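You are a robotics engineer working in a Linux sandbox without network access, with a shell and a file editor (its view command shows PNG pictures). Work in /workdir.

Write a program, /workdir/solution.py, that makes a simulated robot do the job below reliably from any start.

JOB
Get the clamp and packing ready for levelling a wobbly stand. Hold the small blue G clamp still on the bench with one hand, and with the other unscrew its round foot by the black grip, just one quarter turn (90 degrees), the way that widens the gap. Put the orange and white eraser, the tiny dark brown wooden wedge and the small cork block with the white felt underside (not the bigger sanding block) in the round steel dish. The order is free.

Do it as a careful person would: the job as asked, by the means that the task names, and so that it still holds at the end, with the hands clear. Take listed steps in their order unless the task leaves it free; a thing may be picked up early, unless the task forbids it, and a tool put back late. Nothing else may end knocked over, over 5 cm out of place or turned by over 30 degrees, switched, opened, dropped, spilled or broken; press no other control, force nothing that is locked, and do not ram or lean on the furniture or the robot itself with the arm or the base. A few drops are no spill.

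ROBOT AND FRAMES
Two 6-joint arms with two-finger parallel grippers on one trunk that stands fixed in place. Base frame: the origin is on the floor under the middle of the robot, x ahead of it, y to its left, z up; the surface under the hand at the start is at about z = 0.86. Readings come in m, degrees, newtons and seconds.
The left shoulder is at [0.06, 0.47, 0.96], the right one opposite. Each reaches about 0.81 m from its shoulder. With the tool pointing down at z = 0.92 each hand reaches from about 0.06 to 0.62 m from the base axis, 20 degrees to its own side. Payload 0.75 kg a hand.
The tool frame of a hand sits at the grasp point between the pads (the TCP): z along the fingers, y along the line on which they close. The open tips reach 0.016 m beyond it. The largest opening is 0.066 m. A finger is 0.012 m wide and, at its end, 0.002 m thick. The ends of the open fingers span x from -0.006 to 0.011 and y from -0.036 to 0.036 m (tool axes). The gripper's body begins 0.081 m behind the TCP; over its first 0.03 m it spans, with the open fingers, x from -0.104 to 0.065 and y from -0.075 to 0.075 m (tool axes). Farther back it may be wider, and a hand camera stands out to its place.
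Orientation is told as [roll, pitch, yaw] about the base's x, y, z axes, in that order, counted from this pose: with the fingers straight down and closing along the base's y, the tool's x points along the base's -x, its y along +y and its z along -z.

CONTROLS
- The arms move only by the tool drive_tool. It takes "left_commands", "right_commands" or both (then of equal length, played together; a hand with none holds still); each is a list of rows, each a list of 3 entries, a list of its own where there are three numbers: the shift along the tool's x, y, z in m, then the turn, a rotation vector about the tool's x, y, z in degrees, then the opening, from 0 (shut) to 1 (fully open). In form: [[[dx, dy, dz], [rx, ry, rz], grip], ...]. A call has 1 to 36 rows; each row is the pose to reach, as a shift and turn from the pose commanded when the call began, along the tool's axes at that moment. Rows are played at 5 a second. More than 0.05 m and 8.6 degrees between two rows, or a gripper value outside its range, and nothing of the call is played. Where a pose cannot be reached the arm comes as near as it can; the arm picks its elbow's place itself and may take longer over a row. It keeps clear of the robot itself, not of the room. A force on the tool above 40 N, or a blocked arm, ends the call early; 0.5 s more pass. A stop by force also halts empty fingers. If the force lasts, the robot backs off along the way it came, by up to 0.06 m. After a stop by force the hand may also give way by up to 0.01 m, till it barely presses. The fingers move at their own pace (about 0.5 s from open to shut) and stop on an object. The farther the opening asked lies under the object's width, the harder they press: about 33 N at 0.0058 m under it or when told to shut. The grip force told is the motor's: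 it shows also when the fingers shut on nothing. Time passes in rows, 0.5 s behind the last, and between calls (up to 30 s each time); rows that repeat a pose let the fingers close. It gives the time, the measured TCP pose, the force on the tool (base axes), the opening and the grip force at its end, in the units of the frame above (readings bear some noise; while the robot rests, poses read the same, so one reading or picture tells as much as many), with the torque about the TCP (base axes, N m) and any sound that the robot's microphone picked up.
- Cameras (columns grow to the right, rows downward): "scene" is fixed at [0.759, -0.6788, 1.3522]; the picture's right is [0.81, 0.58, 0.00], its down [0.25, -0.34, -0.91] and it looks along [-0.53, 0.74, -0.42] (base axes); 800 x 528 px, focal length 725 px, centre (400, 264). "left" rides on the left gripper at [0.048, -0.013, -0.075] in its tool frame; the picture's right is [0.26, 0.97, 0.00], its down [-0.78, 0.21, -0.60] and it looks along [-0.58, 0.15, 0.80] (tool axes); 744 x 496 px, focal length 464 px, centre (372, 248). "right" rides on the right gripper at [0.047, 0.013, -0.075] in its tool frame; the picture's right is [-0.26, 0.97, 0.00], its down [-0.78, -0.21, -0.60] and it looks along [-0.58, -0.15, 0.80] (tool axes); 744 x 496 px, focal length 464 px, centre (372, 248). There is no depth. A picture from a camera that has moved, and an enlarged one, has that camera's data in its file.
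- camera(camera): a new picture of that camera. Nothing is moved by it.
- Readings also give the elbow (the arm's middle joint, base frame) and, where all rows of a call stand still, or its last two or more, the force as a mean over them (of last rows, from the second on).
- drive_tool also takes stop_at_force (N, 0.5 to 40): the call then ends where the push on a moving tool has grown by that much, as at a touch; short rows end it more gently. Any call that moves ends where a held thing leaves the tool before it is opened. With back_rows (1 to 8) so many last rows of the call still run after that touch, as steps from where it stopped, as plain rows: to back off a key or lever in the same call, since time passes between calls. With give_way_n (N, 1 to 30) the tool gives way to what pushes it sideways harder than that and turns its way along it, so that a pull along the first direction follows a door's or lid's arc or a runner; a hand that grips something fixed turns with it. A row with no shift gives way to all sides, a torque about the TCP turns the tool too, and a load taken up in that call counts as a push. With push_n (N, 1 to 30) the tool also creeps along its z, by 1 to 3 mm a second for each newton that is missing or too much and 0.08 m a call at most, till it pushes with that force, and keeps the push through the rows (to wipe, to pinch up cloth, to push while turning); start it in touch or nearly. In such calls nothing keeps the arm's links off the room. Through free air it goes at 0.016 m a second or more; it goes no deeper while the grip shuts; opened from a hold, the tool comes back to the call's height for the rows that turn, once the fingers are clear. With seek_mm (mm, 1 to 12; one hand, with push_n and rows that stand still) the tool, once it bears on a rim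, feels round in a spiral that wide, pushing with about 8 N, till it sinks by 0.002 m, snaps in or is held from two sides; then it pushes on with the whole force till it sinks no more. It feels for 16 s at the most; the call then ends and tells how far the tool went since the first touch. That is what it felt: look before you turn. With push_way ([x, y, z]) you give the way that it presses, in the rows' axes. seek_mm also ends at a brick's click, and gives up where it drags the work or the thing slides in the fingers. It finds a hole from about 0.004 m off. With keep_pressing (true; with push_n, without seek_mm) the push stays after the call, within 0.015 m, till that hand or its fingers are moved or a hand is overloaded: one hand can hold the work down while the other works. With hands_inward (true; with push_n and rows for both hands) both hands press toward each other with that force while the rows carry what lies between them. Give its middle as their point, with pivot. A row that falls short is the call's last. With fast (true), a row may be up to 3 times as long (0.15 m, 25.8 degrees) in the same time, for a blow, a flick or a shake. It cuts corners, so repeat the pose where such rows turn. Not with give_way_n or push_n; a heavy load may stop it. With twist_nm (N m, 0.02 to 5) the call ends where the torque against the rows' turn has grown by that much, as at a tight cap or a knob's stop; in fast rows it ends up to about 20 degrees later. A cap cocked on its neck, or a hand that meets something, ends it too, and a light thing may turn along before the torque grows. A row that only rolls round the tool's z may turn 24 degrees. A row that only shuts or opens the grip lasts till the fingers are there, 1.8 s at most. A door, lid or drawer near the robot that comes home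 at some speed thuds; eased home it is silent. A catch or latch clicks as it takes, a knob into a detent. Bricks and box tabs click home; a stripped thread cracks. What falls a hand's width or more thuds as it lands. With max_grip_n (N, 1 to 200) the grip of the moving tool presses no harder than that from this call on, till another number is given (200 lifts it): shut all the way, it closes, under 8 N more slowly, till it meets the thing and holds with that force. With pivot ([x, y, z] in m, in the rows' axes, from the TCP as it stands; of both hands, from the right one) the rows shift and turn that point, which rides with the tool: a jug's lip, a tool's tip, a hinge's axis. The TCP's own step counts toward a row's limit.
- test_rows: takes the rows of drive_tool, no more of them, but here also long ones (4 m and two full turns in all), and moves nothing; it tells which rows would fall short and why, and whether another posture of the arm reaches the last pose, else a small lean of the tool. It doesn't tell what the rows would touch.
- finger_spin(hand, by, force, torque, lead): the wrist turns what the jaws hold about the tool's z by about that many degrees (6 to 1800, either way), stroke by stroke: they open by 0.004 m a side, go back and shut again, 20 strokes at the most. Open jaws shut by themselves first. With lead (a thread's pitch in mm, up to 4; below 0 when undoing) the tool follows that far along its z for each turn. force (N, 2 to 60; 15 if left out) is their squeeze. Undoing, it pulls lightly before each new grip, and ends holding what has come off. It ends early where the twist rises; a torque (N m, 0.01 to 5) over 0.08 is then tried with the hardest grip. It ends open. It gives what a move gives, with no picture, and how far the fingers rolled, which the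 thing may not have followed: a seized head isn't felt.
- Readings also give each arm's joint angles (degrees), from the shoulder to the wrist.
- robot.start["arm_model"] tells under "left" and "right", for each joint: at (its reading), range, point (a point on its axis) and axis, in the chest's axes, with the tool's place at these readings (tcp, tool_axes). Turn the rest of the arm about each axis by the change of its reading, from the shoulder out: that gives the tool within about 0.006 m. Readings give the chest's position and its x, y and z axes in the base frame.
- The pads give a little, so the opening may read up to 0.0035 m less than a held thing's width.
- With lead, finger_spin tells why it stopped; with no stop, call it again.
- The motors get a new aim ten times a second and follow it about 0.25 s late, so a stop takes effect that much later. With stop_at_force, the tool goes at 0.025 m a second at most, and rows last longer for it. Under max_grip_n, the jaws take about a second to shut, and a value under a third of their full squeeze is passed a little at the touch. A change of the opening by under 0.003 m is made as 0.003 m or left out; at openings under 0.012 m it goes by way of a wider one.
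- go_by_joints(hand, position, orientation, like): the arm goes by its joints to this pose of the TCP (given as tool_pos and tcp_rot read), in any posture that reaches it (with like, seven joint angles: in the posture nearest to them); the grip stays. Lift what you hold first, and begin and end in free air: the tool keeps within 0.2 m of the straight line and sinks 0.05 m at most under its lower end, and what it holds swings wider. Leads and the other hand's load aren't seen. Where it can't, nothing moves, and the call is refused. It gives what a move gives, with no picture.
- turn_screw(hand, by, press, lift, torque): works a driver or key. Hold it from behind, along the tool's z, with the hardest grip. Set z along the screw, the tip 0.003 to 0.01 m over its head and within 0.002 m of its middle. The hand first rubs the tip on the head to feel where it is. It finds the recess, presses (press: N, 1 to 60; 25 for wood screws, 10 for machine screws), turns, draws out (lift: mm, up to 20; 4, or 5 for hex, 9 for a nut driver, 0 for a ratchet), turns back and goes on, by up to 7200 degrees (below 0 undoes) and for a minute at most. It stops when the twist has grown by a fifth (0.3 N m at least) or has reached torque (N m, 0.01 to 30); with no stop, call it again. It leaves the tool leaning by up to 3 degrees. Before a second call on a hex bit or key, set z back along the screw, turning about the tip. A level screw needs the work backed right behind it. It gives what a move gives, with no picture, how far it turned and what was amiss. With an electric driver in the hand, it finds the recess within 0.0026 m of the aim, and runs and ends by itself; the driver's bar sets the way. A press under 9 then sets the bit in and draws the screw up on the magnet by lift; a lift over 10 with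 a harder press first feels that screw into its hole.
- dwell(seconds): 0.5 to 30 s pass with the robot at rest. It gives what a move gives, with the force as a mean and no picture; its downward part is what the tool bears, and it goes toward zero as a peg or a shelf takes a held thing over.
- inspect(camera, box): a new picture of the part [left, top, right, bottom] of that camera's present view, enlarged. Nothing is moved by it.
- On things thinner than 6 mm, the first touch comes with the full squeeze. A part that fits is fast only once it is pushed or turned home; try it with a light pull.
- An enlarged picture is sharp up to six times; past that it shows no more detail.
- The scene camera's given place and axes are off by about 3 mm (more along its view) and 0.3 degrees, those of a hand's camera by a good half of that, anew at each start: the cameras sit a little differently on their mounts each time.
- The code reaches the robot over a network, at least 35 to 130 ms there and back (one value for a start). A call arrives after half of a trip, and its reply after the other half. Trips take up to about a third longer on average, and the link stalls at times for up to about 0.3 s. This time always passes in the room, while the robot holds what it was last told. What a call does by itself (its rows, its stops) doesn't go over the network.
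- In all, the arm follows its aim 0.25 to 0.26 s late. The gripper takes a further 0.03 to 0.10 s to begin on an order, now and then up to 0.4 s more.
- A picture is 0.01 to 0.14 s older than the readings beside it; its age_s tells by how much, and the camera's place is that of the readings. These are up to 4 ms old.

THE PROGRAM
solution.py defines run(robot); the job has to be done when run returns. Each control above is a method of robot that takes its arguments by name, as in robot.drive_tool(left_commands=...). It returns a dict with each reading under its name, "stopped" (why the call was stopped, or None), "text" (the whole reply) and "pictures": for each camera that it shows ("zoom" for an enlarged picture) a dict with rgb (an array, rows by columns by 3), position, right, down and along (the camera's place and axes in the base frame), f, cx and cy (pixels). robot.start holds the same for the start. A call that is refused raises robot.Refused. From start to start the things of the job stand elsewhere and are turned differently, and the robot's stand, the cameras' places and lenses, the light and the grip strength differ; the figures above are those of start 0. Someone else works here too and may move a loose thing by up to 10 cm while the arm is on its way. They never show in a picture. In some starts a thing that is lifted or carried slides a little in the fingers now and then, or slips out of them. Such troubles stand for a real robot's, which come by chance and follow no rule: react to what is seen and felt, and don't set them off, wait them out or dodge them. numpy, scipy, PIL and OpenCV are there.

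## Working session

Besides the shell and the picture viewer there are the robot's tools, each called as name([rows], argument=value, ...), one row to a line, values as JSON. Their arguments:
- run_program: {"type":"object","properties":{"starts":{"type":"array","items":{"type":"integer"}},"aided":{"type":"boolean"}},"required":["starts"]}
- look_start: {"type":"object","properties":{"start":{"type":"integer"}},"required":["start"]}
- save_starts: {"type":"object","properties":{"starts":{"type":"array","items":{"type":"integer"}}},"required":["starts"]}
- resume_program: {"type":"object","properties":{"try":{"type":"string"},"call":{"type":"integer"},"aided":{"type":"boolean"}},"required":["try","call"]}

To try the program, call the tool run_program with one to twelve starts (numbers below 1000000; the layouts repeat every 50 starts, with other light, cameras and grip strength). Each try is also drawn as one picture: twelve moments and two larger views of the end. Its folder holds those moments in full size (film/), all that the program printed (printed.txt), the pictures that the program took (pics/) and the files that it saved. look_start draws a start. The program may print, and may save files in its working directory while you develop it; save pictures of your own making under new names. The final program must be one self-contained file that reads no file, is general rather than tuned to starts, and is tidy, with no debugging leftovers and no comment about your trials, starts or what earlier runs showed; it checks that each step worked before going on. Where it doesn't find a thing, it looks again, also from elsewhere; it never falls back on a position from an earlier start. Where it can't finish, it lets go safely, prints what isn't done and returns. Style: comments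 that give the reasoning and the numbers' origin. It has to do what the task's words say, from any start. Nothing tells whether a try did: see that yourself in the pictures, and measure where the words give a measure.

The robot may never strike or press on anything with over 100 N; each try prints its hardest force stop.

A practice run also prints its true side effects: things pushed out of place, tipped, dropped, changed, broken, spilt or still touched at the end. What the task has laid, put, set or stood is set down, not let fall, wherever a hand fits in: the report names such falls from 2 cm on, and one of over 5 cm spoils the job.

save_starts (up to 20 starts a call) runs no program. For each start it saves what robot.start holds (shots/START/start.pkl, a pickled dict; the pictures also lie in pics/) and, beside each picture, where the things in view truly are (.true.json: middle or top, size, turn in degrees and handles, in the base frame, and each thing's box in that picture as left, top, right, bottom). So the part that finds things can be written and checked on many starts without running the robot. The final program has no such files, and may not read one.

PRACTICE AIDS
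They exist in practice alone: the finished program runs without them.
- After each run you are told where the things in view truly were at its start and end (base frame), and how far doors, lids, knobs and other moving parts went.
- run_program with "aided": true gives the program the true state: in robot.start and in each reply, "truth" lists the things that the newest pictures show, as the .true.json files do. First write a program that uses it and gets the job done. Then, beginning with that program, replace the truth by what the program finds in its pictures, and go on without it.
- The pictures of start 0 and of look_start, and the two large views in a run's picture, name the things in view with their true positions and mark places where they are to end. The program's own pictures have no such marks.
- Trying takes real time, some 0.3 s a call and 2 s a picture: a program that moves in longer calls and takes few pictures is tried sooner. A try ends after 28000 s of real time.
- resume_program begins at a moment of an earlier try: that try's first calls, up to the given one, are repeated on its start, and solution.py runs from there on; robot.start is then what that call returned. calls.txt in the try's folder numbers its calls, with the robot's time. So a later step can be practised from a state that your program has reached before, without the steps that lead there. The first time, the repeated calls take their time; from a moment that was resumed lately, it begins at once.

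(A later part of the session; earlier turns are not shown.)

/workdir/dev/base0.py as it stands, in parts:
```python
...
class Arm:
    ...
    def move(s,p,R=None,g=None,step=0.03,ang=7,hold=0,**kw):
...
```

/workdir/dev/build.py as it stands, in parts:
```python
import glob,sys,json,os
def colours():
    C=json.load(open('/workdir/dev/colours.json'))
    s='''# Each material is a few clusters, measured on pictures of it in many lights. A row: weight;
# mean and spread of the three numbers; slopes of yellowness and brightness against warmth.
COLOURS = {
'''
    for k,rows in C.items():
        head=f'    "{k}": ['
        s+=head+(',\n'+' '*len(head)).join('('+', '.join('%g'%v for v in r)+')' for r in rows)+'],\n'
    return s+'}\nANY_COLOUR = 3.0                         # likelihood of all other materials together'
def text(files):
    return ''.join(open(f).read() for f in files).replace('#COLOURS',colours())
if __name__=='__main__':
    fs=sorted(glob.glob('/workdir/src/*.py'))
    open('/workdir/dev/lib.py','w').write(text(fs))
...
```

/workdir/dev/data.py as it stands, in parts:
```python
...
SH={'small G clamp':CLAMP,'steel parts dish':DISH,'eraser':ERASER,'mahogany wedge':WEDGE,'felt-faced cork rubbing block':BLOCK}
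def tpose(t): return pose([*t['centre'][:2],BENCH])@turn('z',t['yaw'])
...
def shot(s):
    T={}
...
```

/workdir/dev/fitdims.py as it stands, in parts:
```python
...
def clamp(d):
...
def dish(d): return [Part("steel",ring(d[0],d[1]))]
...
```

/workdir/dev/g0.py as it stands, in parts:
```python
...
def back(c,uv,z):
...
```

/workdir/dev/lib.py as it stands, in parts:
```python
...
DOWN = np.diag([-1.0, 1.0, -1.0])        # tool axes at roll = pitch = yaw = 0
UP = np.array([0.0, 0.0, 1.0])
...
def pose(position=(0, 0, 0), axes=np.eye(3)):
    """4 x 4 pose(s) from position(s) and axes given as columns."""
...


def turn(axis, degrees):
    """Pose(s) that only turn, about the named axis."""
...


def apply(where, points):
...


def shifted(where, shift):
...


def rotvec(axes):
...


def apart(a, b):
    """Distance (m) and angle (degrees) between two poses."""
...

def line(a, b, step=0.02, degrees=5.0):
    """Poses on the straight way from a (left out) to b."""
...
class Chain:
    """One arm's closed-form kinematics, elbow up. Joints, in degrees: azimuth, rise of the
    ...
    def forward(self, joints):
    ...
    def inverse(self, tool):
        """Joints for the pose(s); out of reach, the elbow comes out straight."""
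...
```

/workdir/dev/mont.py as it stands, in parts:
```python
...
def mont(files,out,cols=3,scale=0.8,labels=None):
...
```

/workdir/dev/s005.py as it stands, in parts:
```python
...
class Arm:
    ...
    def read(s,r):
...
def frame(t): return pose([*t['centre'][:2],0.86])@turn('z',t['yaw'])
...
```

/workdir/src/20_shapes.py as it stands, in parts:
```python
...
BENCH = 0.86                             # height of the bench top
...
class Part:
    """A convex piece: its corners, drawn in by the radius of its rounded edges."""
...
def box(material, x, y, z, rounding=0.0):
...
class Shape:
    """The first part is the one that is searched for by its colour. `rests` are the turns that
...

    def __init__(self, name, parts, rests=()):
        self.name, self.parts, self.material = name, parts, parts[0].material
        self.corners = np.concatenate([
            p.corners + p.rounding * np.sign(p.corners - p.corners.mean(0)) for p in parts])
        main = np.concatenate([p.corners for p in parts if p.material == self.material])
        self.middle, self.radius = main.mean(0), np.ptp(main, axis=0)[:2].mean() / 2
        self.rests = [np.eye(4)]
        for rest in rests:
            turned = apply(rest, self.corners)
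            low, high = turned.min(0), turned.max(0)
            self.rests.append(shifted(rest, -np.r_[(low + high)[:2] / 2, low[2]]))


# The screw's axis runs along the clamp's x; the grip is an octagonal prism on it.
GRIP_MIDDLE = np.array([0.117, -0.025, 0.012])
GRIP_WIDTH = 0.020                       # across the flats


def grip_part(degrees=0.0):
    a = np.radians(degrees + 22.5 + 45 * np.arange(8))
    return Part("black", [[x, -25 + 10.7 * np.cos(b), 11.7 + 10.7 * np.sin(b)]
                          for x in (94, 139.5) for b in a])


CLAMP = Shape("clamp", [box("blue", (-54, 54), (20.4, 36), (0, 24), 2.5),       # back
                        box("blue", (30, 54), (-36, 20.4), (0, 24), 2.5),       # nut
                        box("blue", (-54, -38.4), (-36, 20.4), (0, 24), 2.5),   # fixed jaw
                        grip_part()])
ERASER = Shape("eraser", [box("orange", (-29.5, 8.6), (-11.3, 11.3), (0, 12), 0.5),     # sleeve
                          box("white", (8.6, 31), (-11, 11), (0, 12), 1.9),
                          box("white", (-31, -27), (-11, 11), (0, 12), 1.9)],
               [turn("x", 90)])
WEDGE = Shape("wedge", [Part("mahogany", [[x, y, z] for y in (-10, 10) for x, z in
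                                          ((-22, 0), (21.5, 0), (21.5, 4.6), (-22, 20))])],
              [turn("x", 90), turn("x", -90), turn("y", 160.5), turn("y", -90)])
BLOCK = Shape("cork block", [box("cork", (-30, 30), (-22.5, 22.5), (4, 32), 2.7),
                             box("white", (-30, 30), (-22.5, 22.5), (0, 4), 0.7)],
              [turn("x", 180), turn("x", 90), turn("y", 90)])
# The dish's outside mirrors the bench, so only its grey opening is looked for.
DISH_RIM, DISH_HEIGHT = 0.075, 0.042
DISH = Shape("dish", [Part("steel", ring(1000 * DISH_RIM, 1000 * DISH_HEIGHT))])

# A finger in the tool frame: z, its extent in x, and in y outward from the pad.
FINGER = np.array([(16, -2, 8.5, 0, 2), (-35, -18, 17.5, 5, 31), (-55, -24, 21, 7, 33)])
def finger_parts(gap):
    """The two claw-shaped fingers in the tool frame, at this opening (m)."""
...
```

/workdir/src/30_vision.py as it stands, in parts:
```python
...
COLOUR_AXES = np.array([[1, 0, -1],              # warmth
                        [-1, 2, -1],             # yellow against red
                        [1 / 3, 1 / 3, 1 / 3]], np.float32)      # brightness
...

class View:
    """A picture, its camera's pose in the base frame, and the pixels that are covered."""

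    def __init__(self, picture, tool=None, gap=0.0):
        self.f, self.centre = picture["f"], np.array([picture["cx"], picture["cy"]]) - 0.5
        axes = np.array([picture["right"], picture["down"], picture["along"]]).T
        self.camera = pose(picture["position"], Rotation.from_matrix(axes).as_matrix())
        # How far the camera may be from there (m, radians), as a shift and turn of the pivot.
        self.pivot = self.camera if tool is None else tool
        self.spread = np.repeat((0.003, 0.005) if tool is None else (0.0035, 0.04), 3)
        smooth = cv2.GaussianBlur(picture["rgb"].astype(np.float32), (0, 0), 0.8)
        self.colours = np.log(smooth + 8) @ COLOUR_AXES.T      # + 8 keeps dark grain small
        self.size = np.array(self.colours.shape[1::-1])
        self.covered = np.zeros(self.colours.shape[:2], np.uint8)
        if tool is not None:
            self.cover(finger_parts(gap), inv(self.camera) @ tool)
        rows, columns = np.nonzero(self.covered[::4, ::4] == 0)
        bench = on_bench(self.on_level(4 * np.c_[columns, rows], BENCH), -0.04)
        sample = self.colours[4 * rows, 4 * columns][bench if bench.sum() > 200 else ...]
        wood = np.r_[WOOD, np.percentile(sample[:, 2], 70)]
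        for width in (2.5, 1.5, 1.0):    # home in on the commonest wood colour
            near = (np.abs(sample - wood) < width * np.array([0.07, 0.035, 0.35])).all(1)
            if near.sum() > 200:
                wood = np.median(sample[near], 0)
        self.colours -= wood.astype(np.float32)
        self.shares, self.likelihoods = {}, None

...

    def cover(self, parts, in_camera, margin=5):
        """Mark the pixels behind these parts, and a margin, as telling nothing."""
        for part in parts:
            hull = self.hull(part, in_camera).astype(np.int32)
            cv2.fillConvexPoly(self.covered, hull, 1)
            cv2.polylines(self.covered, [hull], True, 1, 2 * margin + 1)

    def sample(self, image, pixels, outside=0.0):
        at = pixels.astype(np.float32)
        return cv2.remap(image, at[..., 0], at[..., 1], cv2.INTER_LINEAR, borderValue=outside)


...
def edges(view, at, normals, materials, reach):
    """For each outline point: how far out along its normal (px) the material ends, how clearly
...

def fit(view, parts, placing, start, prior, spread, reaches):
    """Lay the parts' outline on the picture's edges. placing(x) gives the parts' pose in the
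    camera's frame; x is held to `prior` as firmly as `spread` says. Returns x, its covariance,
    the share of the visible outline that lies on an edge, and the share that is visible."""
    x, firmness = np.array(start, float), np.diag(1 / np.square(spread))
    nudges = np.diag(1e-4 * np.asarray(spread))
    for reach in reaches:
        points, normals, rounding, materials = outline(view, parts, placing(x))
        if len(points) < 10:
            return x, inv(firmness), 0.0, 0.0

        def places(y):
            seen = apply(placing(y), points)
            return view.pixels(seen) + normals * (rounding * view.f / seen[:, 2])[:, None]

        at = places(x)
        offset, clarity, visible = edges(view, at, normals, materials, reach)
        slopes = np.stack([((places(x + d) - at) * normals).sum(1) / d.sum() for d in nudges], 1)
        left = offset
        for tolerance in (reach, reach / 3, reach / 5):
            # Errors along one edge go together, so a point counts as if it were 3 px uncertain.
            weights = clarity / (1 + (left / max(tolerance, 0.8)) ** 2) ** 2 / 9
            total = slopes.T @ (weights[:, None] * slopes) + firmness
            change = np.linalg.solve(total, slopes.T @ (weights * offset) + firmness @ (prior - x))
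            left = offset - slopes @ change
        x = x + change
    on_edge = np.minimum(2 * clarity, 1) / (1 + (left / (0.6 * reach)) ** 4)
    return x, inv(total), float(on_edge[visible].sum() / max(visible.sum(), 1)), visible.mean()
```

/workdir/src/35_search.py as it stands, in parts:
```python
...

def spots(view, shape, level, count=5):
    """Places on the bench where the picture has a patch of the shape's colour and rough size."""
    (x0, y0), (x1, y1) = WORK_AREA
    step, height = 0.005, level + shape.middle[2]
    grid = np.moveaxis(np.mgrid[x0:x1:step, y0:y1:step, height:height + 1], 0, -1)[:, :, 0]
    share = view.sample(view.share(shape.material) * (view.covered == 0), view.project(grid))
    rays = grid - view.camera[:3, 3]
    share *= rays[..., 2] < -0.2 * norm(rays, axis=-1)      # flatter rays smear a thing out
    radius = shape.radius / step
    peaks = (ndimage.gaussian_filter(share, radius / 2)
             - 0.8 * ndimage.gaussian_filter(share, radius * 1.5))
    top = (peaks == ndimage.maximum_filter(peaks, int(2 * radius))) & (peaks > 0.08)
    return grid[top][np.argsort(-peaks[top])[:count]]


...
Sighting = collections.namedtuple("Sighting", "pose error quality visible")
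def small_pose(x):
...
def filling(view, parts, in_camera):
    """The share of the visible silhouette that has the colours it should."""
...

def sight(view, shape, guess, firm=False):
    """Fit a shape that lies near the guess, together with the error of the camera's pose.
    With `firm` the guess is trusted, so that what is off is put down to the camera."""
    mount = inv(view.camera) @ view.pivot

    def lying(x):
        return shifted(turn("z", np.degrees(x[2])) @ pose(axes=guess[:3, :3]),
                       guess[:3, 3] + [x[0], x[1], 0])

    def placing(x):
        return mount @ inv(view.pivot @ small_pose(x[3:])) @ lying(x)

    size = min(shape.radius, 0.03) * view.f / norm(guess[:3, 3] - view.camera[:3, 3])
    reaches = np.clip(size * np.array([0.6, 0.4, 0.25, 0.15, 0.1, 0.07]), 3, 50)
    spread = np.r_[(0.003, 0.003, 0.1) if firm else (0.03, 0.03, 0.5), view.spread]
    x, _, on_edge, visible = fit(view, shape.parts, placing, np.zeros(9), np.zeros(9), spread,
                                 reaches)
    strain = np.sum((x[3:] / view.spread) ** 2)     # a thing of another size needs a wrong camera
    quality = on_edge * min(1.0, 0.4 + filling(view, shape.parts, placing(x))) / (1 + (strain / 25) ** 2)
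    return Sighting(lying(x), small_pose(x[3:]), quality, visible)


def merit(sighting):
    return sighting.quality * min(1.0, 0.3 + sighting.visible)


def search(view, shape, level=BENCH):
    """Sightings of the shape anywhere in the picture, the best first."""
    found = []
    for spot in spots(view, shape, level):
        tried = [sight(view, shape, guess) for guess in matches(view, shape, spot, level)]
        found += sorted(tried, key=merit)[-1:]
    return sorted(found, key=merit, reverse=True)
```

View /workdir/v/a.jpg

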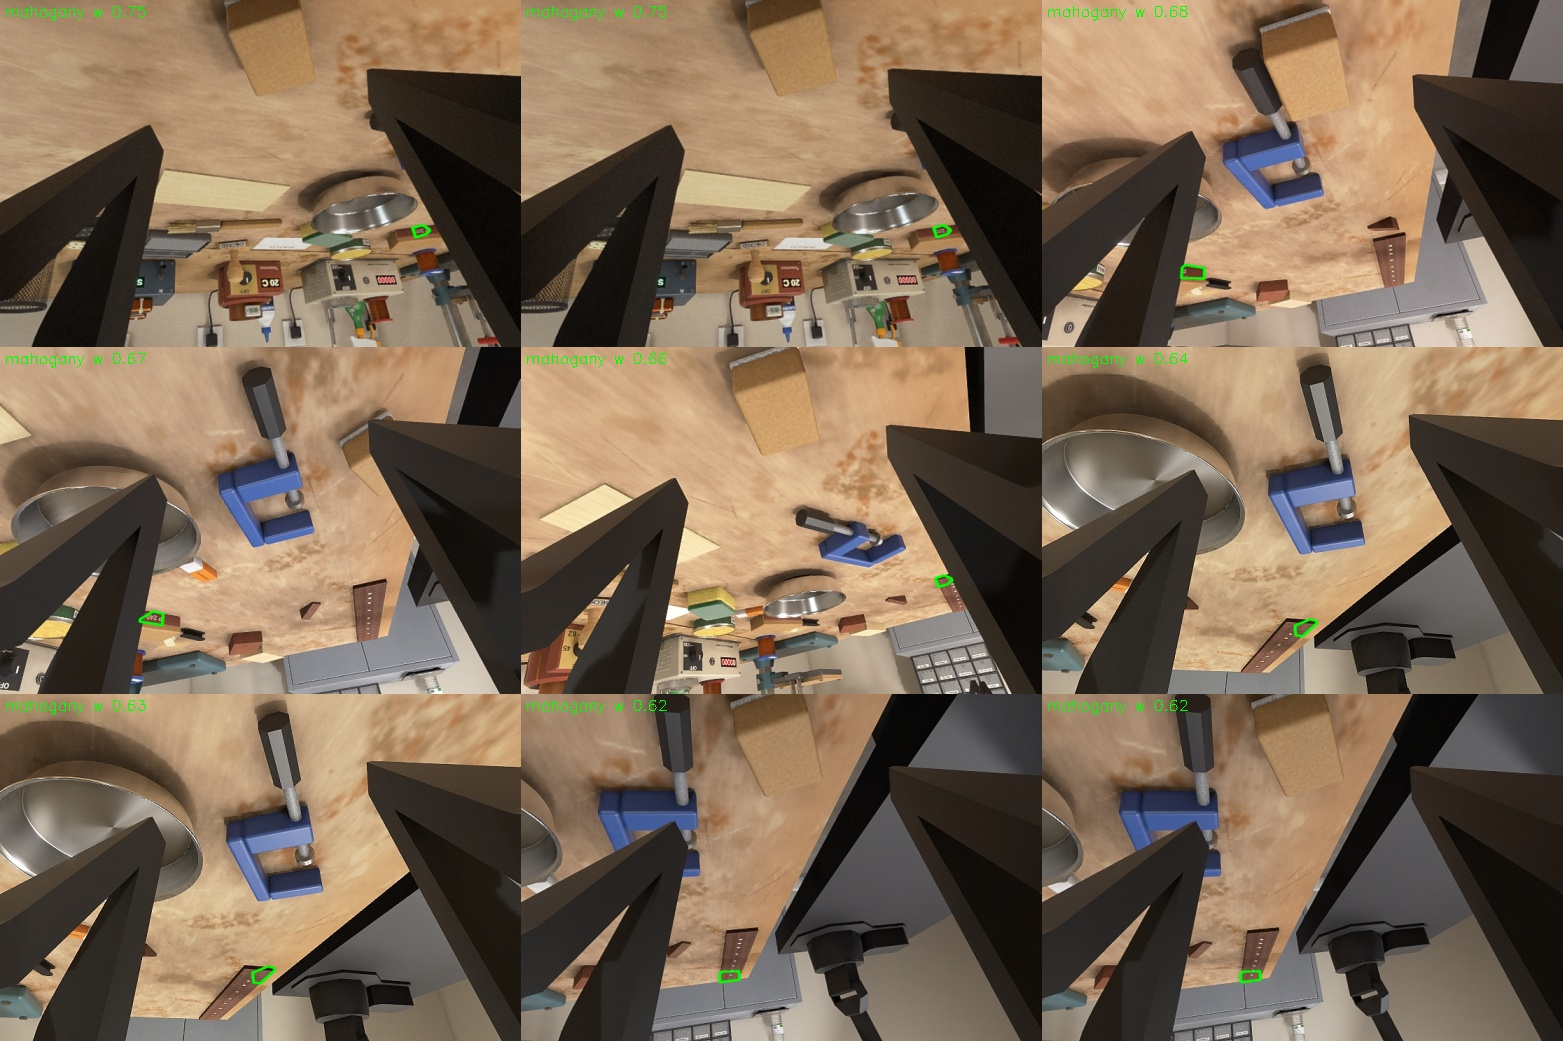

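```bash
cd /workdir; python - <<'E'
s=open('src/30_vision.py').read()
a=s.index("    def __init__(self, picture");b=s.index("        rows, columns = np.nonzero")
s=s[:a]+'''    def __init__(self, picture, tool=None, mount=None, covers=()):
        """A hand's camera sits at `mount` on `tool`. covers: (parts, pose) that block the view."""
        self.f, self.centre = picture["f"], np.array([picture["cx"], picture["cy"]]) - 0.5
        self.camera = camera_pose(picture) if tool is None else tool @ mount
        # How far the camera may be from there (m, radians), as a shift and turn of the pivot:
        # the scene camera's stated error, or that of a hand's readings.
        self.pivot = self.camera if tool is None else tool
        self.spread = np.repeat((0.003, 0.005) if tool is None else (0.0035, 0.04), 3)
        smooth = cv2.GaussianBlur(picture["rgb"].astype(np.float32), (0, 0), 0.8)
        self.colours = np.log(smooth + 8) @ COLOUR_AXES.T      # + 8 keeps dark grain small
        self.covered = np.zeros(self.colours.shape[:2], np.uint8)
        for parts, where in covers:
            self.cover(parts, where)
'''+s[b:]
s=s.replace('''class View:
''','''def camera_pose(picture):
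    axes = np.array([picture["right"], picture["down"], picture["along"]]).T
    return pose(picture["position"], Rotation.from_matrix(axes).as_matrix())


class View:
''')
a=s.index("    def cover(self");b=s.index("    def sample(self")
s=s[:a]+'''    def cover(self, parts, where, margin=6):
        """Mark the pixels behind these parts, and a margin, as telling nothing."""
        in_camera = inv(self.camera) @ where
        for part in parts:
            if apply(in_camera, part.corners)[:, 2].min() > 0.005:
                hull = self.hull(part, in_camera).astype(np.int32)
                cv2.fillConvexPoly(self.covered, hull, 1)
                cv2.polylines(self.covered, [hull], True, 1, 2 * margin + 1)

'''+s[b:]
open('src/30_vision.py','w').write(s)

s=open('src/35_search.py').read()
a=s.index("def sight(");b=s.index("def merit(")
s=s[:a]+'''def sight(view, parts, guess, leeway=None):
    """Fit parts that lie near the guess: their place and heading on the level, together with
    the error of the camera's pose. `leeway` stands in for the view's own spread."""
    leeway = view.spread if leeway is None else np.array(leeway)
    mount = inv(view.camera) @ view.pivot

    def lying(x):
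        return shifted(turn("z", np.degrees(x[2])) @ pose(axes=guess[:3, :3]),
                       guess[:3, 3] + [x[0], x[1], 0])

    def placing(x):
        return mount @ inv(small_pose(x[3:])) @ inv(view.pivot) @ lying(x)

    # Edges are looked for within 12 mm at first and within 1.3 mm at last.
    per_metre = view.f / norm(guess[:3, 3] - view.camera[:3, 3])
    reaches = np.clip(per_metre * np.array([12, 8, 5, 3, 2, 1.3]) / 1000, 3, 50)
    x, on_edge, visible = fit(view, parts, placing, np.r_[0.03, 0.03, 0.5, leeway], reaches)
    strain = np.sum((x[3:] / leeway) ** 2)       # a thing of another size needs a wrong camera
    filled = min(1.0, 0.4 + filling(view, parts, placing(x)))
    return Sighting(lying(x), small_pose(x[3:]), on_edge * filled / (1 + (strain / 25) ** 2),
                    visible)


'''+s[b:]
s=s.replace("sight(view, shape, guess)","sight(view, shape.parts, guess)")
s=s.replace("def search(view, shape, level=BENCH):","def search(view, shape, level=BENCH, wanted=lambda spot: True):").replace("for spot in spots(view, shape, level):","for spot in spots(view, shape, level, wanted):")
s=s.replace("def spots(view, shape, level, count=5):","def spots(view, shape, level, wanted, count=5):").replace("    return grid[top][np.argsort(-peaks[top])[:count]]","    return list(filter(wanted, grid[top][np.argsort(-peaks[top])]))[:count]")
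s=s.rstrip()+'''


def grip_angle(view, clamp, expected):
    """The grip's turn about the screw, from the steps in brightness between its flats. An
    octagon repeats every 45 degrees, so the answer is the one nearest to `expected`."""
    # Centre the model on the grip's own outline first: 0.2 mm sideways would be a degree.
    in_camera = inv(view.camera) @ clamp
    parts = [grip_part(expected)]
    x, _, _ = fit(view, parts, lambda x: in_camera @ pose(x), np.array([1, 2, 0.5]) / 1000,
                  (8, 5, 4))
    in_camera = in_camera @ pose(x)
    eye = inv(in_camera)[:3, 3] - GRIP_MIDDLE
    facing = np.degrees(np.arctan2(eye[2], eye[1]))
    # The edges lie on a cylinder round the screw. Unrolled, it shows them as straight steps.
    around, along = np.meshgrid(np.radians(facing + np.arange(-52, 52.1, 0.5)),
                                np.linspace(-0.017, 0.017, 60))
    points = GRIP_MIDDLE + np.stack([along, GRIP_RADIUS * np.cos(around),
                                     GRIP_RADIUS * np.sin(around)], -1)
    pixels = view.pixels(apply(in_camera, points))
    visible = view.sample(view.covered, pixels, 1).max(1) == 0
    if visible.sum() < 15:
        return None
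    profile = view.sample(view.colours, pixels)[visible, :, 2].mean(0)
    steps = np.abs(ndimage.gaussian_filter1d(profile, 3, order=1, mode="nearest")) ** 2
    phase = (steps * np.exp(8j * (around[0] - np.pi / 8))).sum() / (steps.sum() + 1e-12)
    if abs(phase) < 0.5:                 # the steps don't fall 45 degrees apart
        return None
    return expected + (np.degrees(np.angle(phase)) / 8 - expected + 22.5) % 45 - 22.5


'''
open('src/35_search.py','w').write(s)

s=open('src/30_vision.py').read()
s=s.replace('''def fit(view, parts, placing, start, prior, spread, reaches):
    """Lay the parts' outline on the picture's edges. placing(x) gives the parts' pose in the
    camera's frame; x is held to `prior` as firmly as `spread` says. Returns x, its covariance,
    the share of the visible outline that lies on an edge, and the share that is visible."""
    x, firmness = np.array(start, float), np.diag(1 / np.square(spread))
    nudges = np.diag(1e-4 * np.asarray(spread))''','''def fit(view, parts, placing, spread, reaches):
    """Lay the parts' outline on the picture's edges. placing(x) gives the parts' pose in the
    camera's frame; x is held to zero as firmly as `spread` says. Returns x, the share of the
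    visible outline that lies on an edge, and the share of the outline that is visible."""
    x, firmness = np.zeros(len(spread)), np.diag(spread ** -2)
    nudges = np.diag(1e-4 * spread)''').replace("return x, inv(firmness), 0.0, 0.0","return x, 0.0, 0.0").replace("+ firmness @ (prior - x))","- firmness @ x)").replace("return x, inv(total), float(","return x, float(")
open('src/30_vision.py','w').write(s)

s=open('src/20_shapes.py').read()
s=s.replace('''GRIP_MIDDLE = np.array([0.117, -0.025, 0.012])
GRIP_WIDTH = 0.020                       # across the flats
''','''GRIP_MIDDLE = np.array([0.117, -0.025, 0.012])
GRIP_RADIUS, GRIP_WIDTH = 0.0107, 0.020  # to the edges; across the flats
''').replace('''    return Part("black", [[x, -25 + 10.7 * np.cos(b), 11.7 + 10.7 * np.sin(b)]
                          for x in (94, 139.5) for b in a])''','''    corners = [[x, GRIP_RADIUS * np.cos(b), GRIP_RADIUS * np.sin(b)]
               for x in (-0.023, 0.0225) for b in a]
    return Part("black", 1000 * (GRIP_MIDDLE + corners))''')
s=s.replace('''DISH_RIM, DISH_HEIGHT = 0.075, 0.042
''','''DISH_RIM, DISH_HEIGHT = 0.075, 0.042
FLOOR, FLOOR_RADIUS, MOUTH_RADIUS = BENCH + 0.008, 0.062, 0.071      # its inside
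''')
s=s.rstrip()+'''


# Behind the fingers: the rail, the camera's bracket across it, the camera, the wrist.
HAND_BODY = [box("black", (-30, 25), (-75, 75), (-111, -72)),
             box("black", (-104, 65), (-30, 30), (-135, -81)),
             box("black", (36, 60), (-25, 25), (-81, -68)),
             box("black", (-40, 40), (-40, 40), (-220, -111))]


'''
open('src/20_shapes.py','w').write(s)
E
cat > src/40_arm.py <<'E'
# ------------------------------------------------------------------------- arms
OPEN = 0.066                             # the widest opening
TRAVEL_HEIGHT = BENCH + 0.10             # a TCP this high clears all that lies in the work area


class Trouble(Exception):
    """A step didn't work out; the job goes on with a fresh look."""


class Arm:
    """Moves a hand to true poses. Two things lie between a command and the hand: the joints lag
    behind the command, which the readings show, and the hand is off its readings (`error`),
    which only its camera shows."""

    def __init__(self, robot, name):
        self.robot, self.name, self.side = robot, name, 1 if name == "left" else -1
        self.chain = Chain(robot.start["arm_model"][name], np.array(robot.start["chest position"]))
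        self.note(robot.start)
        self.mount = inv(self.reading) @ camera_pose(robot.start["pictures"][name])
        self.error, self.opening = np.eye(4), OPEN
        self.learned = np.zeros((2, 6))  # further lag of each joint, going down and going up
        self.aim = self.way = None       # the commanded pose; which way each joint went last

    def note(self, reply):
        axes = Rotation.from_euler("xyz", reply[self.name + "_tcp_rot"], degrees=True)
        self.reading = pose(reply[self.name + "_tool_pos"], axes.as_matrix() @ DOWN)
        self.gap = reply[self.name + "_finger_gap"]
        self.angles = reply[self.name + "_joint angles"]

    @property
    def tool(self):
        return self.reading @ self.error

    def covers(self):
        return finger_parts(self.gap) + HAND_BODY, self.tool

    def view(self, covers=()):
        picture = self.robot.camera(camera=self.name)["pictures"][self.name]
        self.reading = camera_pose(picture) @ inv(self.mount)
        return View(picture, self.tool, self.mount, [(finger_parts(self.gap), self.tool), *covers])

    def take_aim(self):
        """Rows count from the commanded pose, which isn't told at the start or after a stop.
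        go_by_joints sets a known one: a little higher, as the arm sags below it."""
        for lift in (0.015, 0.0):
            aim = shifted(self.reading, lift * UP)
            orientation = Rotation.from_matrix(aim[:3, :3] @ DOWN).as_euler("xyz", degrees=True)
            try:
                self.note(self.robot.go_by_joints(hand=self.name, position=aim[:3, 3].tolist(),
                                                  orientation=orientation.tolist(),
                                                  like=self.angles))
                break
            except self.robot.Refused:
                continue
        self.aim, self.way = aim, np.zeros(6)

    def play(self, aims):
        """Send commanded poses as rows, with the present opening."""
        for first in range(0, len(aims), 36):
            batch = np.array(aims[first:first + 36])
            rows = [[step[:3, 3].tolist(), rotvec(step[:3, :3]).tolist(), self.opening / OPEN]
                    for step in inv(self.aim) @ batch]
            reply = self.robot.drive_tool(**{self.name + "_commands": rows})
            self.note(reply)
            self.aim = batch[-1]
            if reply["stopped"]:
                self.aim = None
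                raise Trouble(f"the {self.name} arm was stopped: {reply['stopped']}")

    def lag(self, joints, way):
        """Degrees by which the command has to lead each joint: a part for weight and a part for
        friction, against the way it goes. Both were measured; the shoulder's grow with reach."""
        reach = norm((self.chain.forward(joints)[:3, 3] - self.chain.shoulder)[:2])
        weight = np.array([0, 3.35 * reach - 0.35, -0.31, 0, -0.1, 0])
        friction = np.array([0.16, 0.34 + 1.44 * reach, 0.34, 0.12, 0.19, 0.19])
        return weight + way * friction + np.abs(way) * self.learned[(way > 0) * 1, range(6)]

    def follow(self, tools, learn=True):
        """Go through these true poses, one a row. In free air, what is then left of the lag is
        learned for the next move."""
        if self.aim is None:
            self.take_aim()
        at, aims, moved = self.chain.inverse(self.reading), [self.aim], np.zeros(6, bool)
        for joints in self.chain.inverse(np.asarray(tools) @ inv(self.error)):
            joints[2] = max(joints[2], 8)                # never a quite straight elbow
            moves = np.abs(joints - at) > (0.05, 0.05, 0.07, 0.15, 0.15, 0.3)    # about 0.5 mm
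            self.way = np.where(moves, np.sign(joints - at), self.way)
            at, moved = np.where(moves, joints, at), moved | moves
            aims += list(line(aims[-1], self.chain.forward(at + self.lag(at, self.way)), 0.049, 8.4))
        self.play(aims[1:] + aims[-1:])
        if learn:
            left = np.clip(at - self.chain.inverse(self.reading), -0.5, 0.5)
            self.learned[(self.way > 0) * 1, range(6)] += 0.8 * left * moved
            self.learned = np.clip(self.learned, -1, 1)

    def straight(self, tool, step=0.012, learn=True):
        self.follow(line(self.tool, tool, step, 4), learn)

    def settle(self, tool, tolerance=0.0015):
        """Take up what the last move left."""
        for _ in range(2):
            if apart(self.tool, tool)[0] > tolerance:
                self.follow([tool])

    def swing(self, tool, step=0.03):
        """Go by the joints, which keeps the wrist within its range, but on an even height."""
        start, end = self.chain.inverse(self.reading), self.chain.inverse(tool @ inv(self.error))
        n = int(max(2, 1.4 * apart(self.tool, tool)[0] / step, np.abs(end - start).max() / 6))
        s = (1 - np.cos(np.pi * np.arange(1, n + 1) / n)) / 2        # a soft start and stop
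        tools = self.chain.forward(start + s[:, None] * (end - start)) @ self.error
        tools[:, 2, 3] = self.tool[2, 3] + s * (tool[2, 3] - self.tool[2, 3])
        self.follow(tools)

    def raised(self, tool, height):
        """The pose lifted to a height; where the arm is at full stretch, also drawn back."""
        inward = self.chain.shoulder - tool[:3, 3]
        inward = np.r_[inward[:2] / norm(inward[:2]), 0]
        ups = shifted(tool, max(height - tool[2, 3], 0) * UP + np.arange(16)[:, None] * 0.005 * inward)
        bends = self.chain.inverse(ups)[:, 2]
        return ups[np.argmax(bends >= min(20, bends.max()))]

    def rise(self, height=TRAVEL_HEIGHT):
        if self.tool[2, 3] < height - 0.01:
            self.straight(self.raised(self.tool, height), 0.02)

    def grip(self, opening):
        if self.aim is None:
            self.take_aim()
        self.opening = float(np.clip(opening, 0, OPEN))
        self.play([self.aim] * 3)

    def park(self):
        """High over its own side, out of the other arm's way."""
        self.rise()
        self.error = np.eye(4)
        home = pose([0.29, self.side * 0.40, BENCH + 0.22]) @ turn("z", -15 * self.side)
        if apart(self.tool, home @ pose(axes=DOWN))[0] > 0.03:
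            self.swing(home @ pose(axes=DOWN))

    def heading(self, point):
        return np.degrees(np.arctan2(*(point - self.chain.shoulder)[1::-1]))

    def distance(self, point):
        return norm((point - self.chain.shoulder)[:2])


E
cat > src/50_plan.py <<'E'
# --------------------------------------------------------------------- planning
# Many poses of the hand are tried, and the cheapest is taken. A cost of 1 is about what it is
# worth to give up all the wanted room beside the fingers.
PADS = np.array([0.003, 0.0, 0.013])     # where the fingertips pinch, in the tool frame
BACK = np.array([0.15, 0.0, -1.0])       # the way back from a grasp; it keeps the thing in view
STATIONS = (0.075, 0.03)                 # how far back on it the hand stops to look
CLUTTER_HEIGHT = 0.035                   # of the sponge, tins and blocks that lie about


class Thing:
    def __init__(self, shape, where=None):
        self.shape, self.name, self.pose = shape, shape.name, where
        self.packed = False

    @property
    def middle(self):
        return apply(self.pose, self.shape.middle[None])[0]

    def distance(self, points):
        local = (points - self.pose[:3, 3]) @ self.pose[:3, :3]
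        if self.shape is DISH:
            return np.maximum(norm(local[..., :2], axis=-1) - DISH_RIM, local[..., 2] - DISH_HEIGHT)
        return np.min([part.distance(local) for part in self.shape.parts], 0)


def finger_points(gap, length=0.071):
    """Points along the edges of both fingers, this far from the tips, for the opening(s)."""
    z = 16 - np.arange(0, 1000 * length + 1, 7.1)
    x0, x1, y0, y1 = (np.interp(-z, -FINGER[:, 0], column) for column in FINGER.T[1:])
    one = np.concatenate([np.c_[x, y, z] for x in (x0, x1) for y in (y0, y1)]) / 1000
    one = one + np.multiply.outer(gap, [0, 0.5, 0])[..., None, :]
    return np.concatenate([one, one * [1, -1, 1]], -2)


BODY_POINTS = np.array([[x, y, part.high[2]] for part in HAND_BODY[:3]
                        for x in np.linspace(part.low[0], part.high[0], 4)
                        for y in np.linspace(part.low[1], part.high[1], 4)])


def combinations(*values):
    return np.array(list(itertools.product(*values)), float).T


def hand_axes(heading, roll, lean):
    """The fingers point down and `lean` on along the heading; `roll` tips them about it."""
    return turn("z", heading) @ turn("x", roll) @ turn("y", -lean) @ pose(axes=DOWN)


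def lack(room, wanted):
    """Cost of having less room than wanted: 1 at none, and steeply more for an overlap."""
    return np.maximum(1 - room / wanted, 0) ** 2


def stretch_cost(arm, *tools):
    """Joints within 12 degrees of their limits leave little for corrections."""
    slack = np.min([arm.chain.slack(t @ inv(arm.error)) for t in tools], 0)
    return np.where(slack < 0, np.inf, lack(slack, 12))


def body_cost(tools, obstacles):
    body = apply(tools, BODY_POINTS)
    cost = 0.5 * lack(body[..., 2].min(-1) - BENCH - CLUTTER_HEIGHT, 0.012)
    return cost + sum(2 * lack(thing.distance(body).min(-1), 0.012) for thing in obstacles)


def cheapest(costs, further):
    """Index and total of the best candidate. further(indices) adds costs that are slow to work
    out, so it is asked only while a candidate can still win."""
    order, best = np.argsort(costs), (None, np.inf)
    for first in range(0, len(order), 200):
        batch = order[first:first + 200]
        if not costs[batch[0]] < best[1]:
            break
        totals = costs[batch] + further(batch)
        if totals.min() < best[1]:
            best = batch[totals.argmin()], totals.min()
    return best


Grasp = collections.namedtuple("Grasp", "cost tool opening width")


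def best_grasp(arm, axes, points, heights, openings, widths, costs, obstacles):
    """Choose among pinches with these axes over these points, the lower fingertip at these
    heights. The way in has to be within reach and free, too."""
    tips = apply(axes, finger_points(openings, 0))[..., 2].min(-1)
    tools = pose(np.c_[(points - axes[:, :3, :3] @ PADS)[:, :2], heights - tips], axes[:, :3, :3])
    ways = [tools @ pose(back * BACK) for back in (0, 0.015, *STATIONS)]
    costs = costs + stretch_cost(arm, ways[0], ways[2])

    def crowding(batch):
        fingers = np.concatenate([apply(way[batch], finger_points(openings[batch]))
                                  for way in ways], 1)
        return (sum(lack(thing.distance(fingers).min(-1), 0.006) for thing in obstacles)
                + np.max([body_cost(way[batch], obstacles) for way in ways[::2]], 0))

    index, cost = cheapest(costs, crowding)
    if index is None:
        return Grasp(np.inf, None, 0, 0)
    return Grasp(cost, tools[index], openings[index], widths[index])


def needed_lean(arm, point):
    """The least outward lean with which the hand reaches down to a point."""
    leans = np.arange(0, 61, 5.0)
    tools = shifted(hand_axes(arm.heading(point), 0, leans), np.r_[point[:2], FLOOR + 0.02])
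    enough = arm.chain.inverse(tools)[:, 2] > 22
    return leans[np.argmax(enough)] if enough.any() else leans[-1]


def plan_pick(arm, thing, wanted_lean, obstacles):
    """Pinch a thing across its width. With the lean that the dish will need, it arrives flat.
    Far out, the hand may have to come askew; the jaws then turn the thing as they shut."""
    size = np.ptp(thing.shape.corners, axis=0)
    across = min((1, 2), key=lambda axis: abs(thing.pose[2, axis]))      # the level one
    heights = apply(thing.pose, thing.shape.corners)[:, 2]
    low, tall = max(heights.min(), BENCH), np.ptp(heights)
    flip, skew, roll, lean, along, depth, margin = combinations(
        (-90, 90), (0, -15, 15, -28, 28, -40, 40), (0, -7, 7, -14, 14), range(-10, 46, 5),
        (0, -0.14, 0.14, -0.28, 0.28), (0.021, 0.010), (0.008, 0.004))
    heading = np.degrees(np.arctan2(*thing.pose[1::-1, across])) + flip + skew
    weight = thing.shape.corners.mean(0) + thing.shape.heavy_end
    points = apply(thing.pose, weight + np.outer(along * size[0], [1, 0, 0]))
    slant = np.radians(np.abs(skew))
    openings = (size[across] + 0.011 * np.sin(slant)) / np.cos(slant) + 2 * margin
    costs = (np.abs(lean - wanted_lean) / 50 + np.abs(skew) / 20 + np.abs(roll) / 20
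             + 1.5 * np.abs(along) + 0.6 * (depth < 0.02) + 0.4 * (margin < 0.008)
             + np.where(openings > OPEN, np.inf, 0))
    return best_grasp(arm, hand_axes(heading, roll, lean), points,
                      low + np.maximum(tall - depth, 0.0025), openings,
                      np.full(len(costs), size[across]), costs, obstacles)


def plan_hold(arm, clamp, obstacles):
    """Pinch the clamp's back or its fixed jaw, away from the hand that turns the grip."""
    places = np.array([(x, 0.028, 0) for x in (-0.026, -0.012, 0.002)]      # x, y, direction
                      + [(-0.046, y, 90) for y in (-0.02, -0.005)])
    place, flip, roll, lean, margin = combinations(range(len(places)), (0, 180), (0, -7, 7),
                                                   range(-10, 46, 5), (0.008, 0.005))
    x, y, direction = places[place.astype(int)].T
    heading = np.degrees(np.arctan2(*clamp.pose[1::-1, 0])) + direction + flip
    costs = np.abs(lean - 20) / 50 + np.abs(roll) / 20 + 0.4 * (margin < 0.008)
    widths = np.full(len(costs), 0.0156)
    return best_grasp(arm, hand_axes(heading, roll, lean), apply(clamp.pose, np.c_[x, y, 0 * x]),
                      BENCH + 0.008, widths + 2 * margin, widths, costs, obstacles + [clamp])


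def on_grip(clamp, roll, lean):
    """The hand on the grip's flats, rolled about the screw, pointing at the frame. The tips reach
    only 3 mm past the axis, which is 12 mm up: the lower one has to stay off the bench."""
    axes = hand_axes(180, 0, lean)
    tips = apply(axes, finger_points(0.0, 0))[:, 2].min()
    on_axis = shifted(axes, np.r_[-(axes[:3, :3] @ PADS)[:2], -tips - 0.003])
    return clamp.pose @ pose(GRIP_MIDDLE) @ turn("x", roll) @ on_axis


def plan_turn(arm, clamp, obstacles):
    """The lean for the hand that turns the grip, and the poses that it then sweeps."""
    def sweep(lean):
        tools = on_grip(clamp, np.array([-25.0, 0, 25]), lean)
        return np.concatenate([tools, tools @ pose(STATIONS[0] * BACK)])

    def cost(lean):
        tools = sweep(lean)
        return abs(lean - 25) / 50 + (stretch_cost(arm, tools) + body_cost(tools, obstacles)).max()

    lean = min(range(0, 41, 5), key=cost)
    return cost(lean), lean, sweep(lean)


Places = collections.namedtuple("Places", "shape costs tools lying outlines fingers")


def places_in_dish(arm, shape, held, opening, dish, obstacles):
    """Ways to set down a thing that sits at `held` in the hand: for each spot and heading in
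    the dish, the cheapest. Only where nothing else reaches is it let go above the floor."""
    grid = [p for p in itertools.product(np.arange(-0.045, 0.046, 0.009), repeat=2)
            if norm(p) < 0.05]
    cell, swerve, roll, lean, drop = combinations(range(len(grid)), range(-40, 41, 20),
                                                  range(-20, 21, 10), range(0, 61, 5),
                                                  (0, 0.012, 0.028))
    axes = hand_axes(arm.heading(dish.middle) + swerve, roll, lean)
    corners = apply(axes @ held, shape.corners)
    middles = corners.mean(1)
    lowest = np.minimum(corners[..., 2].min(1),
                        apply(axes, finger_points(opening, 0))[..., 2].min(1))
    spot = dish.middle[:2] + np.array(grid)[cell.astype(int)]
    tools = shifted(axes, np.c_[spot - middles[:, :2], FLOOR + drop - lowest])
    # How far its middle sinks when it is let go and falls flat.
    fall = drop + middles[:, 2] - lowest - np.ptp(shape.corners[:, 2]) / 2
    out = norm(apply(tools @ held, shape.corners)[..., :2] - dish.middle[:2], axis=-1).max(1)
    costs = (np.maximum(fall, 0) / 0.015) ** 2 + fall / 0.03 + 2 * lack(FLOOR_RADIUS - out, 0.007)
    keep = np.flatnonzero((costs < 12) & (fall < 0.042))
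    costs[keep] += stretch_cost(arm, tools[keep])
    keep = keep[np.isfinite(costs[keep])]
    for batch in np.array_split(keep, len(keep) // 1000 + 1):
        fingers = apply(tools[batch], finger_points(opening))
        height = fingers[..., 2] - BENCH
        wall = np.interp(height, (FLOOR - BENCH, DISH_HEIGHT), (FLOOR_RADIUS, MOUTH_RADIUS))
        room = np.maximum(wall - norm(fingers[..., :2] - dish.middle[:2], axis=-1),
                          height - DISH_HEIGHT)
        costs[batch] += 2 * lack(room.min(1), 0.008) + body_cost(tools[batch], obstacles + [dish])
    keep = keep[np.argsort(costs[keep])]
    keep = keep[np.sort(np.unique(np.c_[cell, swerve][keep], axis=0, return_index=True)[1])][:200]
    things = tools[keep] @ held
    lying = shifted(turn("z", np.degrees(np.arctan2(things[:, 1, 0], things[:, 0, 0]))),
                    np.c_[spot[keep], np.full(len(keep), FLOOR)])
    low, high = shape.corners.min(0), shape.corners.max(0)
    outline = np.array([[x, y, 0.006] for x in np.linspace(low[0], high[0], 7)
                        for y in (low[1], 0, high[1])])
    return Places(shape, costs[keep], tools[keep], lying, apply(lying, outline),
                  apply(tools[keep], finger_points(opening, 0.036)))


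def clash(places, thing):
    """Cost for each of the places of a thing that lies in the dish already."""
    return (2 * lack(thing.distance(places.outlines).min(-1), 0.006)
            + lack(thing.distance(places.fingers).min(-1), 0.005))


def plan_packing(turns, packed):
    """Index and cost of the first thing's place that leaves the best room for the later ones.
    The dish is small for all three with fingers between them."""
    total = 0.0
    for i, places in enumerate(turns):
        shape = [-1 if k == i else 1 for k in range(len(turns))]
        own = places.costs + sum(clash(places, thing) for thing in packed)
        total = total + np.float32(own).reshape(shape)
        for j, earlier in enumerate(turns[:i]):
            pairs = np.float32([clash(places, Thing(earlier.shape, at)) for at in earlier.lying])
            total = total + pairs.reshape([len(t.costs) if k in (i, j) else 1
                                           for k, t in enumerate(turns)])
    return np.unravel_index(total.argmin(), total.shape), float(total.min())


E
python - <<'E'
s=open('/workdir/src/20_shapes.py').read()
s=s.replace('''def __init__(self, name, parts, rests=()):
''','''def __init__(self, name, parts, rests=(), heavy_end=0.0):
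        self.heavy_end = np.array([heavy_end / 1000, 0, 0])      # from the middle to its weight
''').replace('turn("y", 160.5), turn("y", -90)])','turn("y", 160.5), turn("y", -90)], -6)')
open('/workdir/src/20_shapes.py','w').write(s)
E
python dev/build.py; cat > dev/t_plan.py <<'E'
from data import *
import time
class Rb: pass
def eul(T):
    z=T[:3,2];return 'tilt %2.0f'%np.degrees(np.arccos(-z[2]))
ims=[]
for s in (map(int,sys.argv[1:]) if len(sys.argv)>1 else range(35)):
    st,T=shot(s);r=Rb();r.start=st;L,R=Arm(r,'left'),Arm(r,'right');t0=time.time()
    th={sh:Thing(sh,tpose(T[n])) for n,sh in SH.items()};dish,clamp=th[DISH],th[CLAMP];turns=[];o='%2d '%s
    for sh,A in ((ERASER,L),(WEDGE,L),(BLOCK,R)):
        g=plan_pick(A,th[sh],needed_lean(A,dish.middle),[t for t in th.values() if t.shape is not sh])
        if g.tool is None: o+=' NONE';continue
        held=inv(g.tool)@th[sh].pose;sk=np.degrees(np.arcsin(abs(held[1,0])))
        o+='| %.1f %s sk%2.0f '%(g.cost,eul(g.tool),sk)
        turns.append(places_in_dish(A,sh,held,g.width+0.007,dish,[clamp]))
    idx,c=plan_packing(turns,[])
    o+='|| pack %.1f '%c+' '.join('%.1f'%p.costs[i] for p,i in zip(turns,idx))
    c,lean,sw=plan_turn(R,clamp,[dish]);hand=Shape('hand',HAND_BODY)
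    g=plan_hold(L,clamp,[dish]+[Thing(hand,t) for t in sw])
    o+=' || turn %.1f %d hold %.1f %s %s'%(c,lean,g.cost,eul(g.tool),(apply(inv(clamp.pose)@g.tool,PADS[None])[0,:2]*1000).round())
    print(o,'%.0fs'%(time.time()-t0),flush=True)
    im=np.full((260,260,3),255,np.uint8);P=lambda p:np.int32(130-(p[...,1::-1]-dish.middle[1::-1])*1600)
    for rr in (62,71): cv2.circle(im,(130,130),int(rr*1.6),(150,150,150))
    for p,i,col in zip(turns,idx,((0,140,255),(0,0,160),(0,150,0))):
        cv2.polylines(im,[cv2.convexHull(P(p.outlines[i]))],True,col,2)
        for q in P(p.fingers[i]): cv2.circle(im,tuple(map(int,q)),1,col,-1)
    ims.append(im)
mont(ims,'v/a.png',7,1.0)
E
python dev/t_plan.py
```

```text
 0 | 0.1 tilt 35 sk 0 | 0.1 tilt 30 sk 0 | 0.0 tilt 25 sk 0 || pack 1.8 0.5 0.8 0.1 || turn 0.2 20 hold 0.0 tilt 20 [-46.  -5.] 4s
 1 | 0.1 tilt 35 sk 0 | 0.1 tilt 35 sk 0 | 0.3 tilt 40 sk 0 || pack 2.4 0.5 0.4 1.1 || turn 0.1 25 hold 0.0 tilt 20 [-46. -20.] 4s
 2 | 1.1 tilt 33 sk 0 | 0.0 tilt 10 sk 0 | 0.4 tilt 40 sk 0 || pack 2.2 0.7 -0.0 1.6 || turn 0.0 25 hold 0.0 tilt 20 [-46.  -5.] 5s
 3 | 0.1 tilt 35 sk 0 | 0.1 tilt 35 sk 0 | 0.0 tilt 30 sk 0 || pack 1.5 0.3 0.3 0.1 || turn inf 0 hold 1.4 tilt  0 [-46. -20.] 4s
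 4 | 0.1 tilt 35 sk 0 | 0.1 tilt 35 sk 0 | 0.0 tilt 30 sk 0 || pack 1.3 0.4 0.3 0.1 || turn 0.1 20 hold 0.0 tilt 20 [-46.  -5.] 4s
 5 | 0.3 tilt 35 sk 0 | 0.3 tilt 35 sk 0 | 0.0 tilt 20 sk 0 || pack 4.7 2.7 0.9 0.4 || turn 0.2 15 hold 0.0 tilt 20 [-46.  -5.] 4s
 6 | 0.0 tilt 30 sk 0 | 0.0 tilt 30 sk 0 | 0.0 tilt 30 sk 0 || pack 1.1 0.2 0.2 0.1 || turn 0.1 20 hold 0.0 tilt 20 [-46.  -5.] 4s
 7 | 0.4 tilt 31 sk 0 | 0.1 tilt 35 sk 0 | 0.0 tilt 30 sk 0 || pack 1.3 0.2 0.4 0.2 || turn 0.2 20 hold 0.0 tilt 20 [-46.  -5.] 4s
 8 | 0.4 tilt 35 sk 0 | 0.4 tilt 35 sk 0 | 0.0 tilt 15 sk 0 || pack 4.8 2.2 1.0 0.8 || turn 0.2 15 hold 0.0 tilt 20 [-46.  -5.] 4s
 9 | 0.3 tilt 35 sk 0 | 0.3 tilt 35 sk 0 | 0.0 tilt 20 sk 0 || pack 3.4 1.3 0.9 0.4 || turn 0.2 15 hold 0.0 tilt 20 [-46.  -5.] 4s
10 | 0.8 tilt 33 sk 0 | 0.1 tilt 35 sk 0 | 0.0 tilt 25 sk 0 || pack 1.1 0.5 0.4 0.2 || turn 0.1 20 hold 0.0 tilt 20 [-46.  -5.] 4s
11 | 0.1 tilt 35 sk 0 | 0.1 tilt 35 sk 0 | 0.0 tilt 10 sk 0 || pack 1.3 0.4 0.5 -0.2 || turn 0.2 15 hold 0.0 tilt 20 [-46. -20.] 5s
12 | 0.3 tilt 30 sk 0 | 0.0 tilt 15 sk 0 | 0.3 tilt 40 sk 0 || pack 2.3 1.0 -0.0 0.8 || turn 0.0 25 hold 0.0 tilt 20 [-46. -20.] 5s
13 | 0.7 tilt 30 sk 0 | 0.0 tilt 10 sk 0 | 0.0 tilt 30 sk 0 || pack 0.9 0.2 -0.0 0.0 || turn 0.0 25 hold 0.0 tilt 20 [-46.  -5.] 5s
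14 | 0.3 tilt 26 sk 0 | 0.0 tilt 25 sk 0 | 0.1 tilt 40 sk 0 || pack 1.2 0.7 0.0 0.5 || turn 0.1 20 hold 0.0 tilt 20 [-46. -20.] 5s
15 | 0.3 tilt 35 sk 0 | 0.3 tilt 35 sk 0 | 0.1 tilt 40 sk 0 || pack 4.7 1.2 1.4 0.9 || turn 0.1 20 hold 0.0 tilt 20 [-46. -20.] 4s
16 | 0.0 tilt 30 sk 0 | 0.0 tilt 30 sk 0 | 0.0 tilt 30 sk 0 || pack 0.8 0.2 0.1 0.3 || turn 0.2 20 hold 0.0 tilt 20 [-46.  -5.] 5s
17 | 0.2 tilt 35 sk 0 | 0.2 tilt 35 sk 0 | 0.0 tilt 25 sk 0 || pack 3.2 1.5 1.1 0.1 || turn 0.2 20 hold 0.0 tilt 20 [-46.  -5.] 4s
18 | 2.2 tilt 37 sk15 | 0.0 tilt 20 sk 0 | 0.0 tilt 35 sk 0 || pack 0.9 0.2 -0.0 0.5 || turn 0.2 20 hold 0.0 tilt 20 [-46.  -5.] 5s
19 | 0.8 tilt 33 sk 0 | 0.1 tilt 30 sk 0 | 0.3 tilt 40 sk 0 || pack 2.7 0.6 0.5 1.6 || turn inf 0 hold 1.4 tilt  0 [-46. -20.] 4s
20 | 0.4 tilt 26 sk 0 | 0.0 tilt 25 sk 0 | 0.9 tilt 41 sk 0 || pack 0.5 0.3 0.0 -0.1 || turn 0.1 20 hold 0.0 tilt 20 [-46. -20.] 4s
21 | 0.3 tilt 35 sk 0 | 0.3 tilt 35 sk 0 | 1.0 tilt 33 sk 0 || pack 4.4 1.2 1.8 0.8 || turn 0.1 20 hold 0.0 tilt 20 [-46. -20.] 4s
22 | 0.1 tilt 35 sk 0 | 0.1 tilt 35 sk 0 | 0.3 tilt 40 sk 0 || pack 2.4 0.3 0.4 0.8 || turn 0.1 25 hold 0.0 tilt 20 [-46. -20.] 4s
23 | 0.0 tilt 25 sk 0 | 0.0 tilt 25 sk 0 | 0.1 tilt 35 sk 0 || pack 1.2 0.2 -0.0 0.7 || turn inf 0 hold 1.4 tilt  0 [-46. -20.] 5s
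24 | 0.0 tilt 20 sk 0 | 0.0 tilt 20 sk 0 | 0.2 tilt 40 sk 0 || pack 1.5 0.8 -0.0 0.6 || turn 0.1 20 hold 0.0 tilt 20 [-46. -20.] 5s
25 | 0.7 tilt 33 sk 0 | 0.0 tilt 30 sk 0 | 0.0 tilt 30 sk 0 || pack 0.7 0.0 0.2 0.1 || turn 0.2 20 hold 0.0 tilt 20 [-46.  -5.] 5s
26 | 0.3 tilt 35 sk 0 | 0.4 tilt 25 sk 0 | 0.0 tilt 20 sk 0 || pack 4.7 1.4 2.0 -0.1 || turn 0.2 15 hold 0.0 tilt 20 [-46.  -5.] 4s
27 | 0.6 tilt 31 sk 0 | 0.3 tilt 30 sk 0 | 0.0 tilt 20 sk 0 || pack 4.2 1.3 0.8 1.7 || turn 0.2 15 hold 0.0 tilt 20 [-46.  -5.] 4s
28 | 1.0 tilt 33 sk 0 | 0.3 tilt 35 sk 0 | 0.1 tilt 40 sk 0 || pack 3.7 0.7 1.6 0.6 || turn 0.1 20 hold 0.0 tilt 20 [-46. -20.] 4s
29 | 0.0 tilt 10 sk 0 | 0.0 tilt 10 sk 0 | 0.0 tilt 30 sk 0 || pack 0.6 0.1 -0.0 0.3 || turn 0.2 15 hold 0.0 tilt 20 [-46.  -5.] 6s
30 | 0.0 tilt 20 sk 0 | 0.0 tilt 20 sk 0 | 0.0 tilt 20 sk 0 || pack 0.7 0.6 -0.0 0.0 || turn 0.2 20 hold 0.0 tilt 20 [-46. -20.] 5s
31 | 0.1 tilt 35 sk 0 | 0.1 tilt 35 sk 0 | 0.4 tilt 31 sk 0 || pack 1.6 0.5 0.5 -0.1 || turn 0.1 20 hold 0.0 tilt 20 [-46.  -5.] 5s
32 | 0.4 tilt 35 sk 0 | 0.0 tilt 20 sk 0 | 0.0 tilt 20 sk 0 || pack 0.7 0.6 -0.0 0.0 || turn 0.2 20 hold 0.0 tilt 20 [-46. -20.] 5s
33 | 0.0 tilt 15 sk 0 | 0.0 tilt 15 sk 0 | 0.0 tilt 20 sk 0 || pack 0.8 0.2 -0.0 0.0 || turn 0.2 15 hold 0.0 tilt 20 [-46. -20.] 5s
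34 | 0.1 tilt 35 sk 0 | 0.1 tilt 35 sk 0 | 0.0 tilt  5 sk 0 || pack 2.6 0.8 1.2 0.1 || turn 0.2 15 hold 0.0 tilt 20 [-46. -20.] 5s
```

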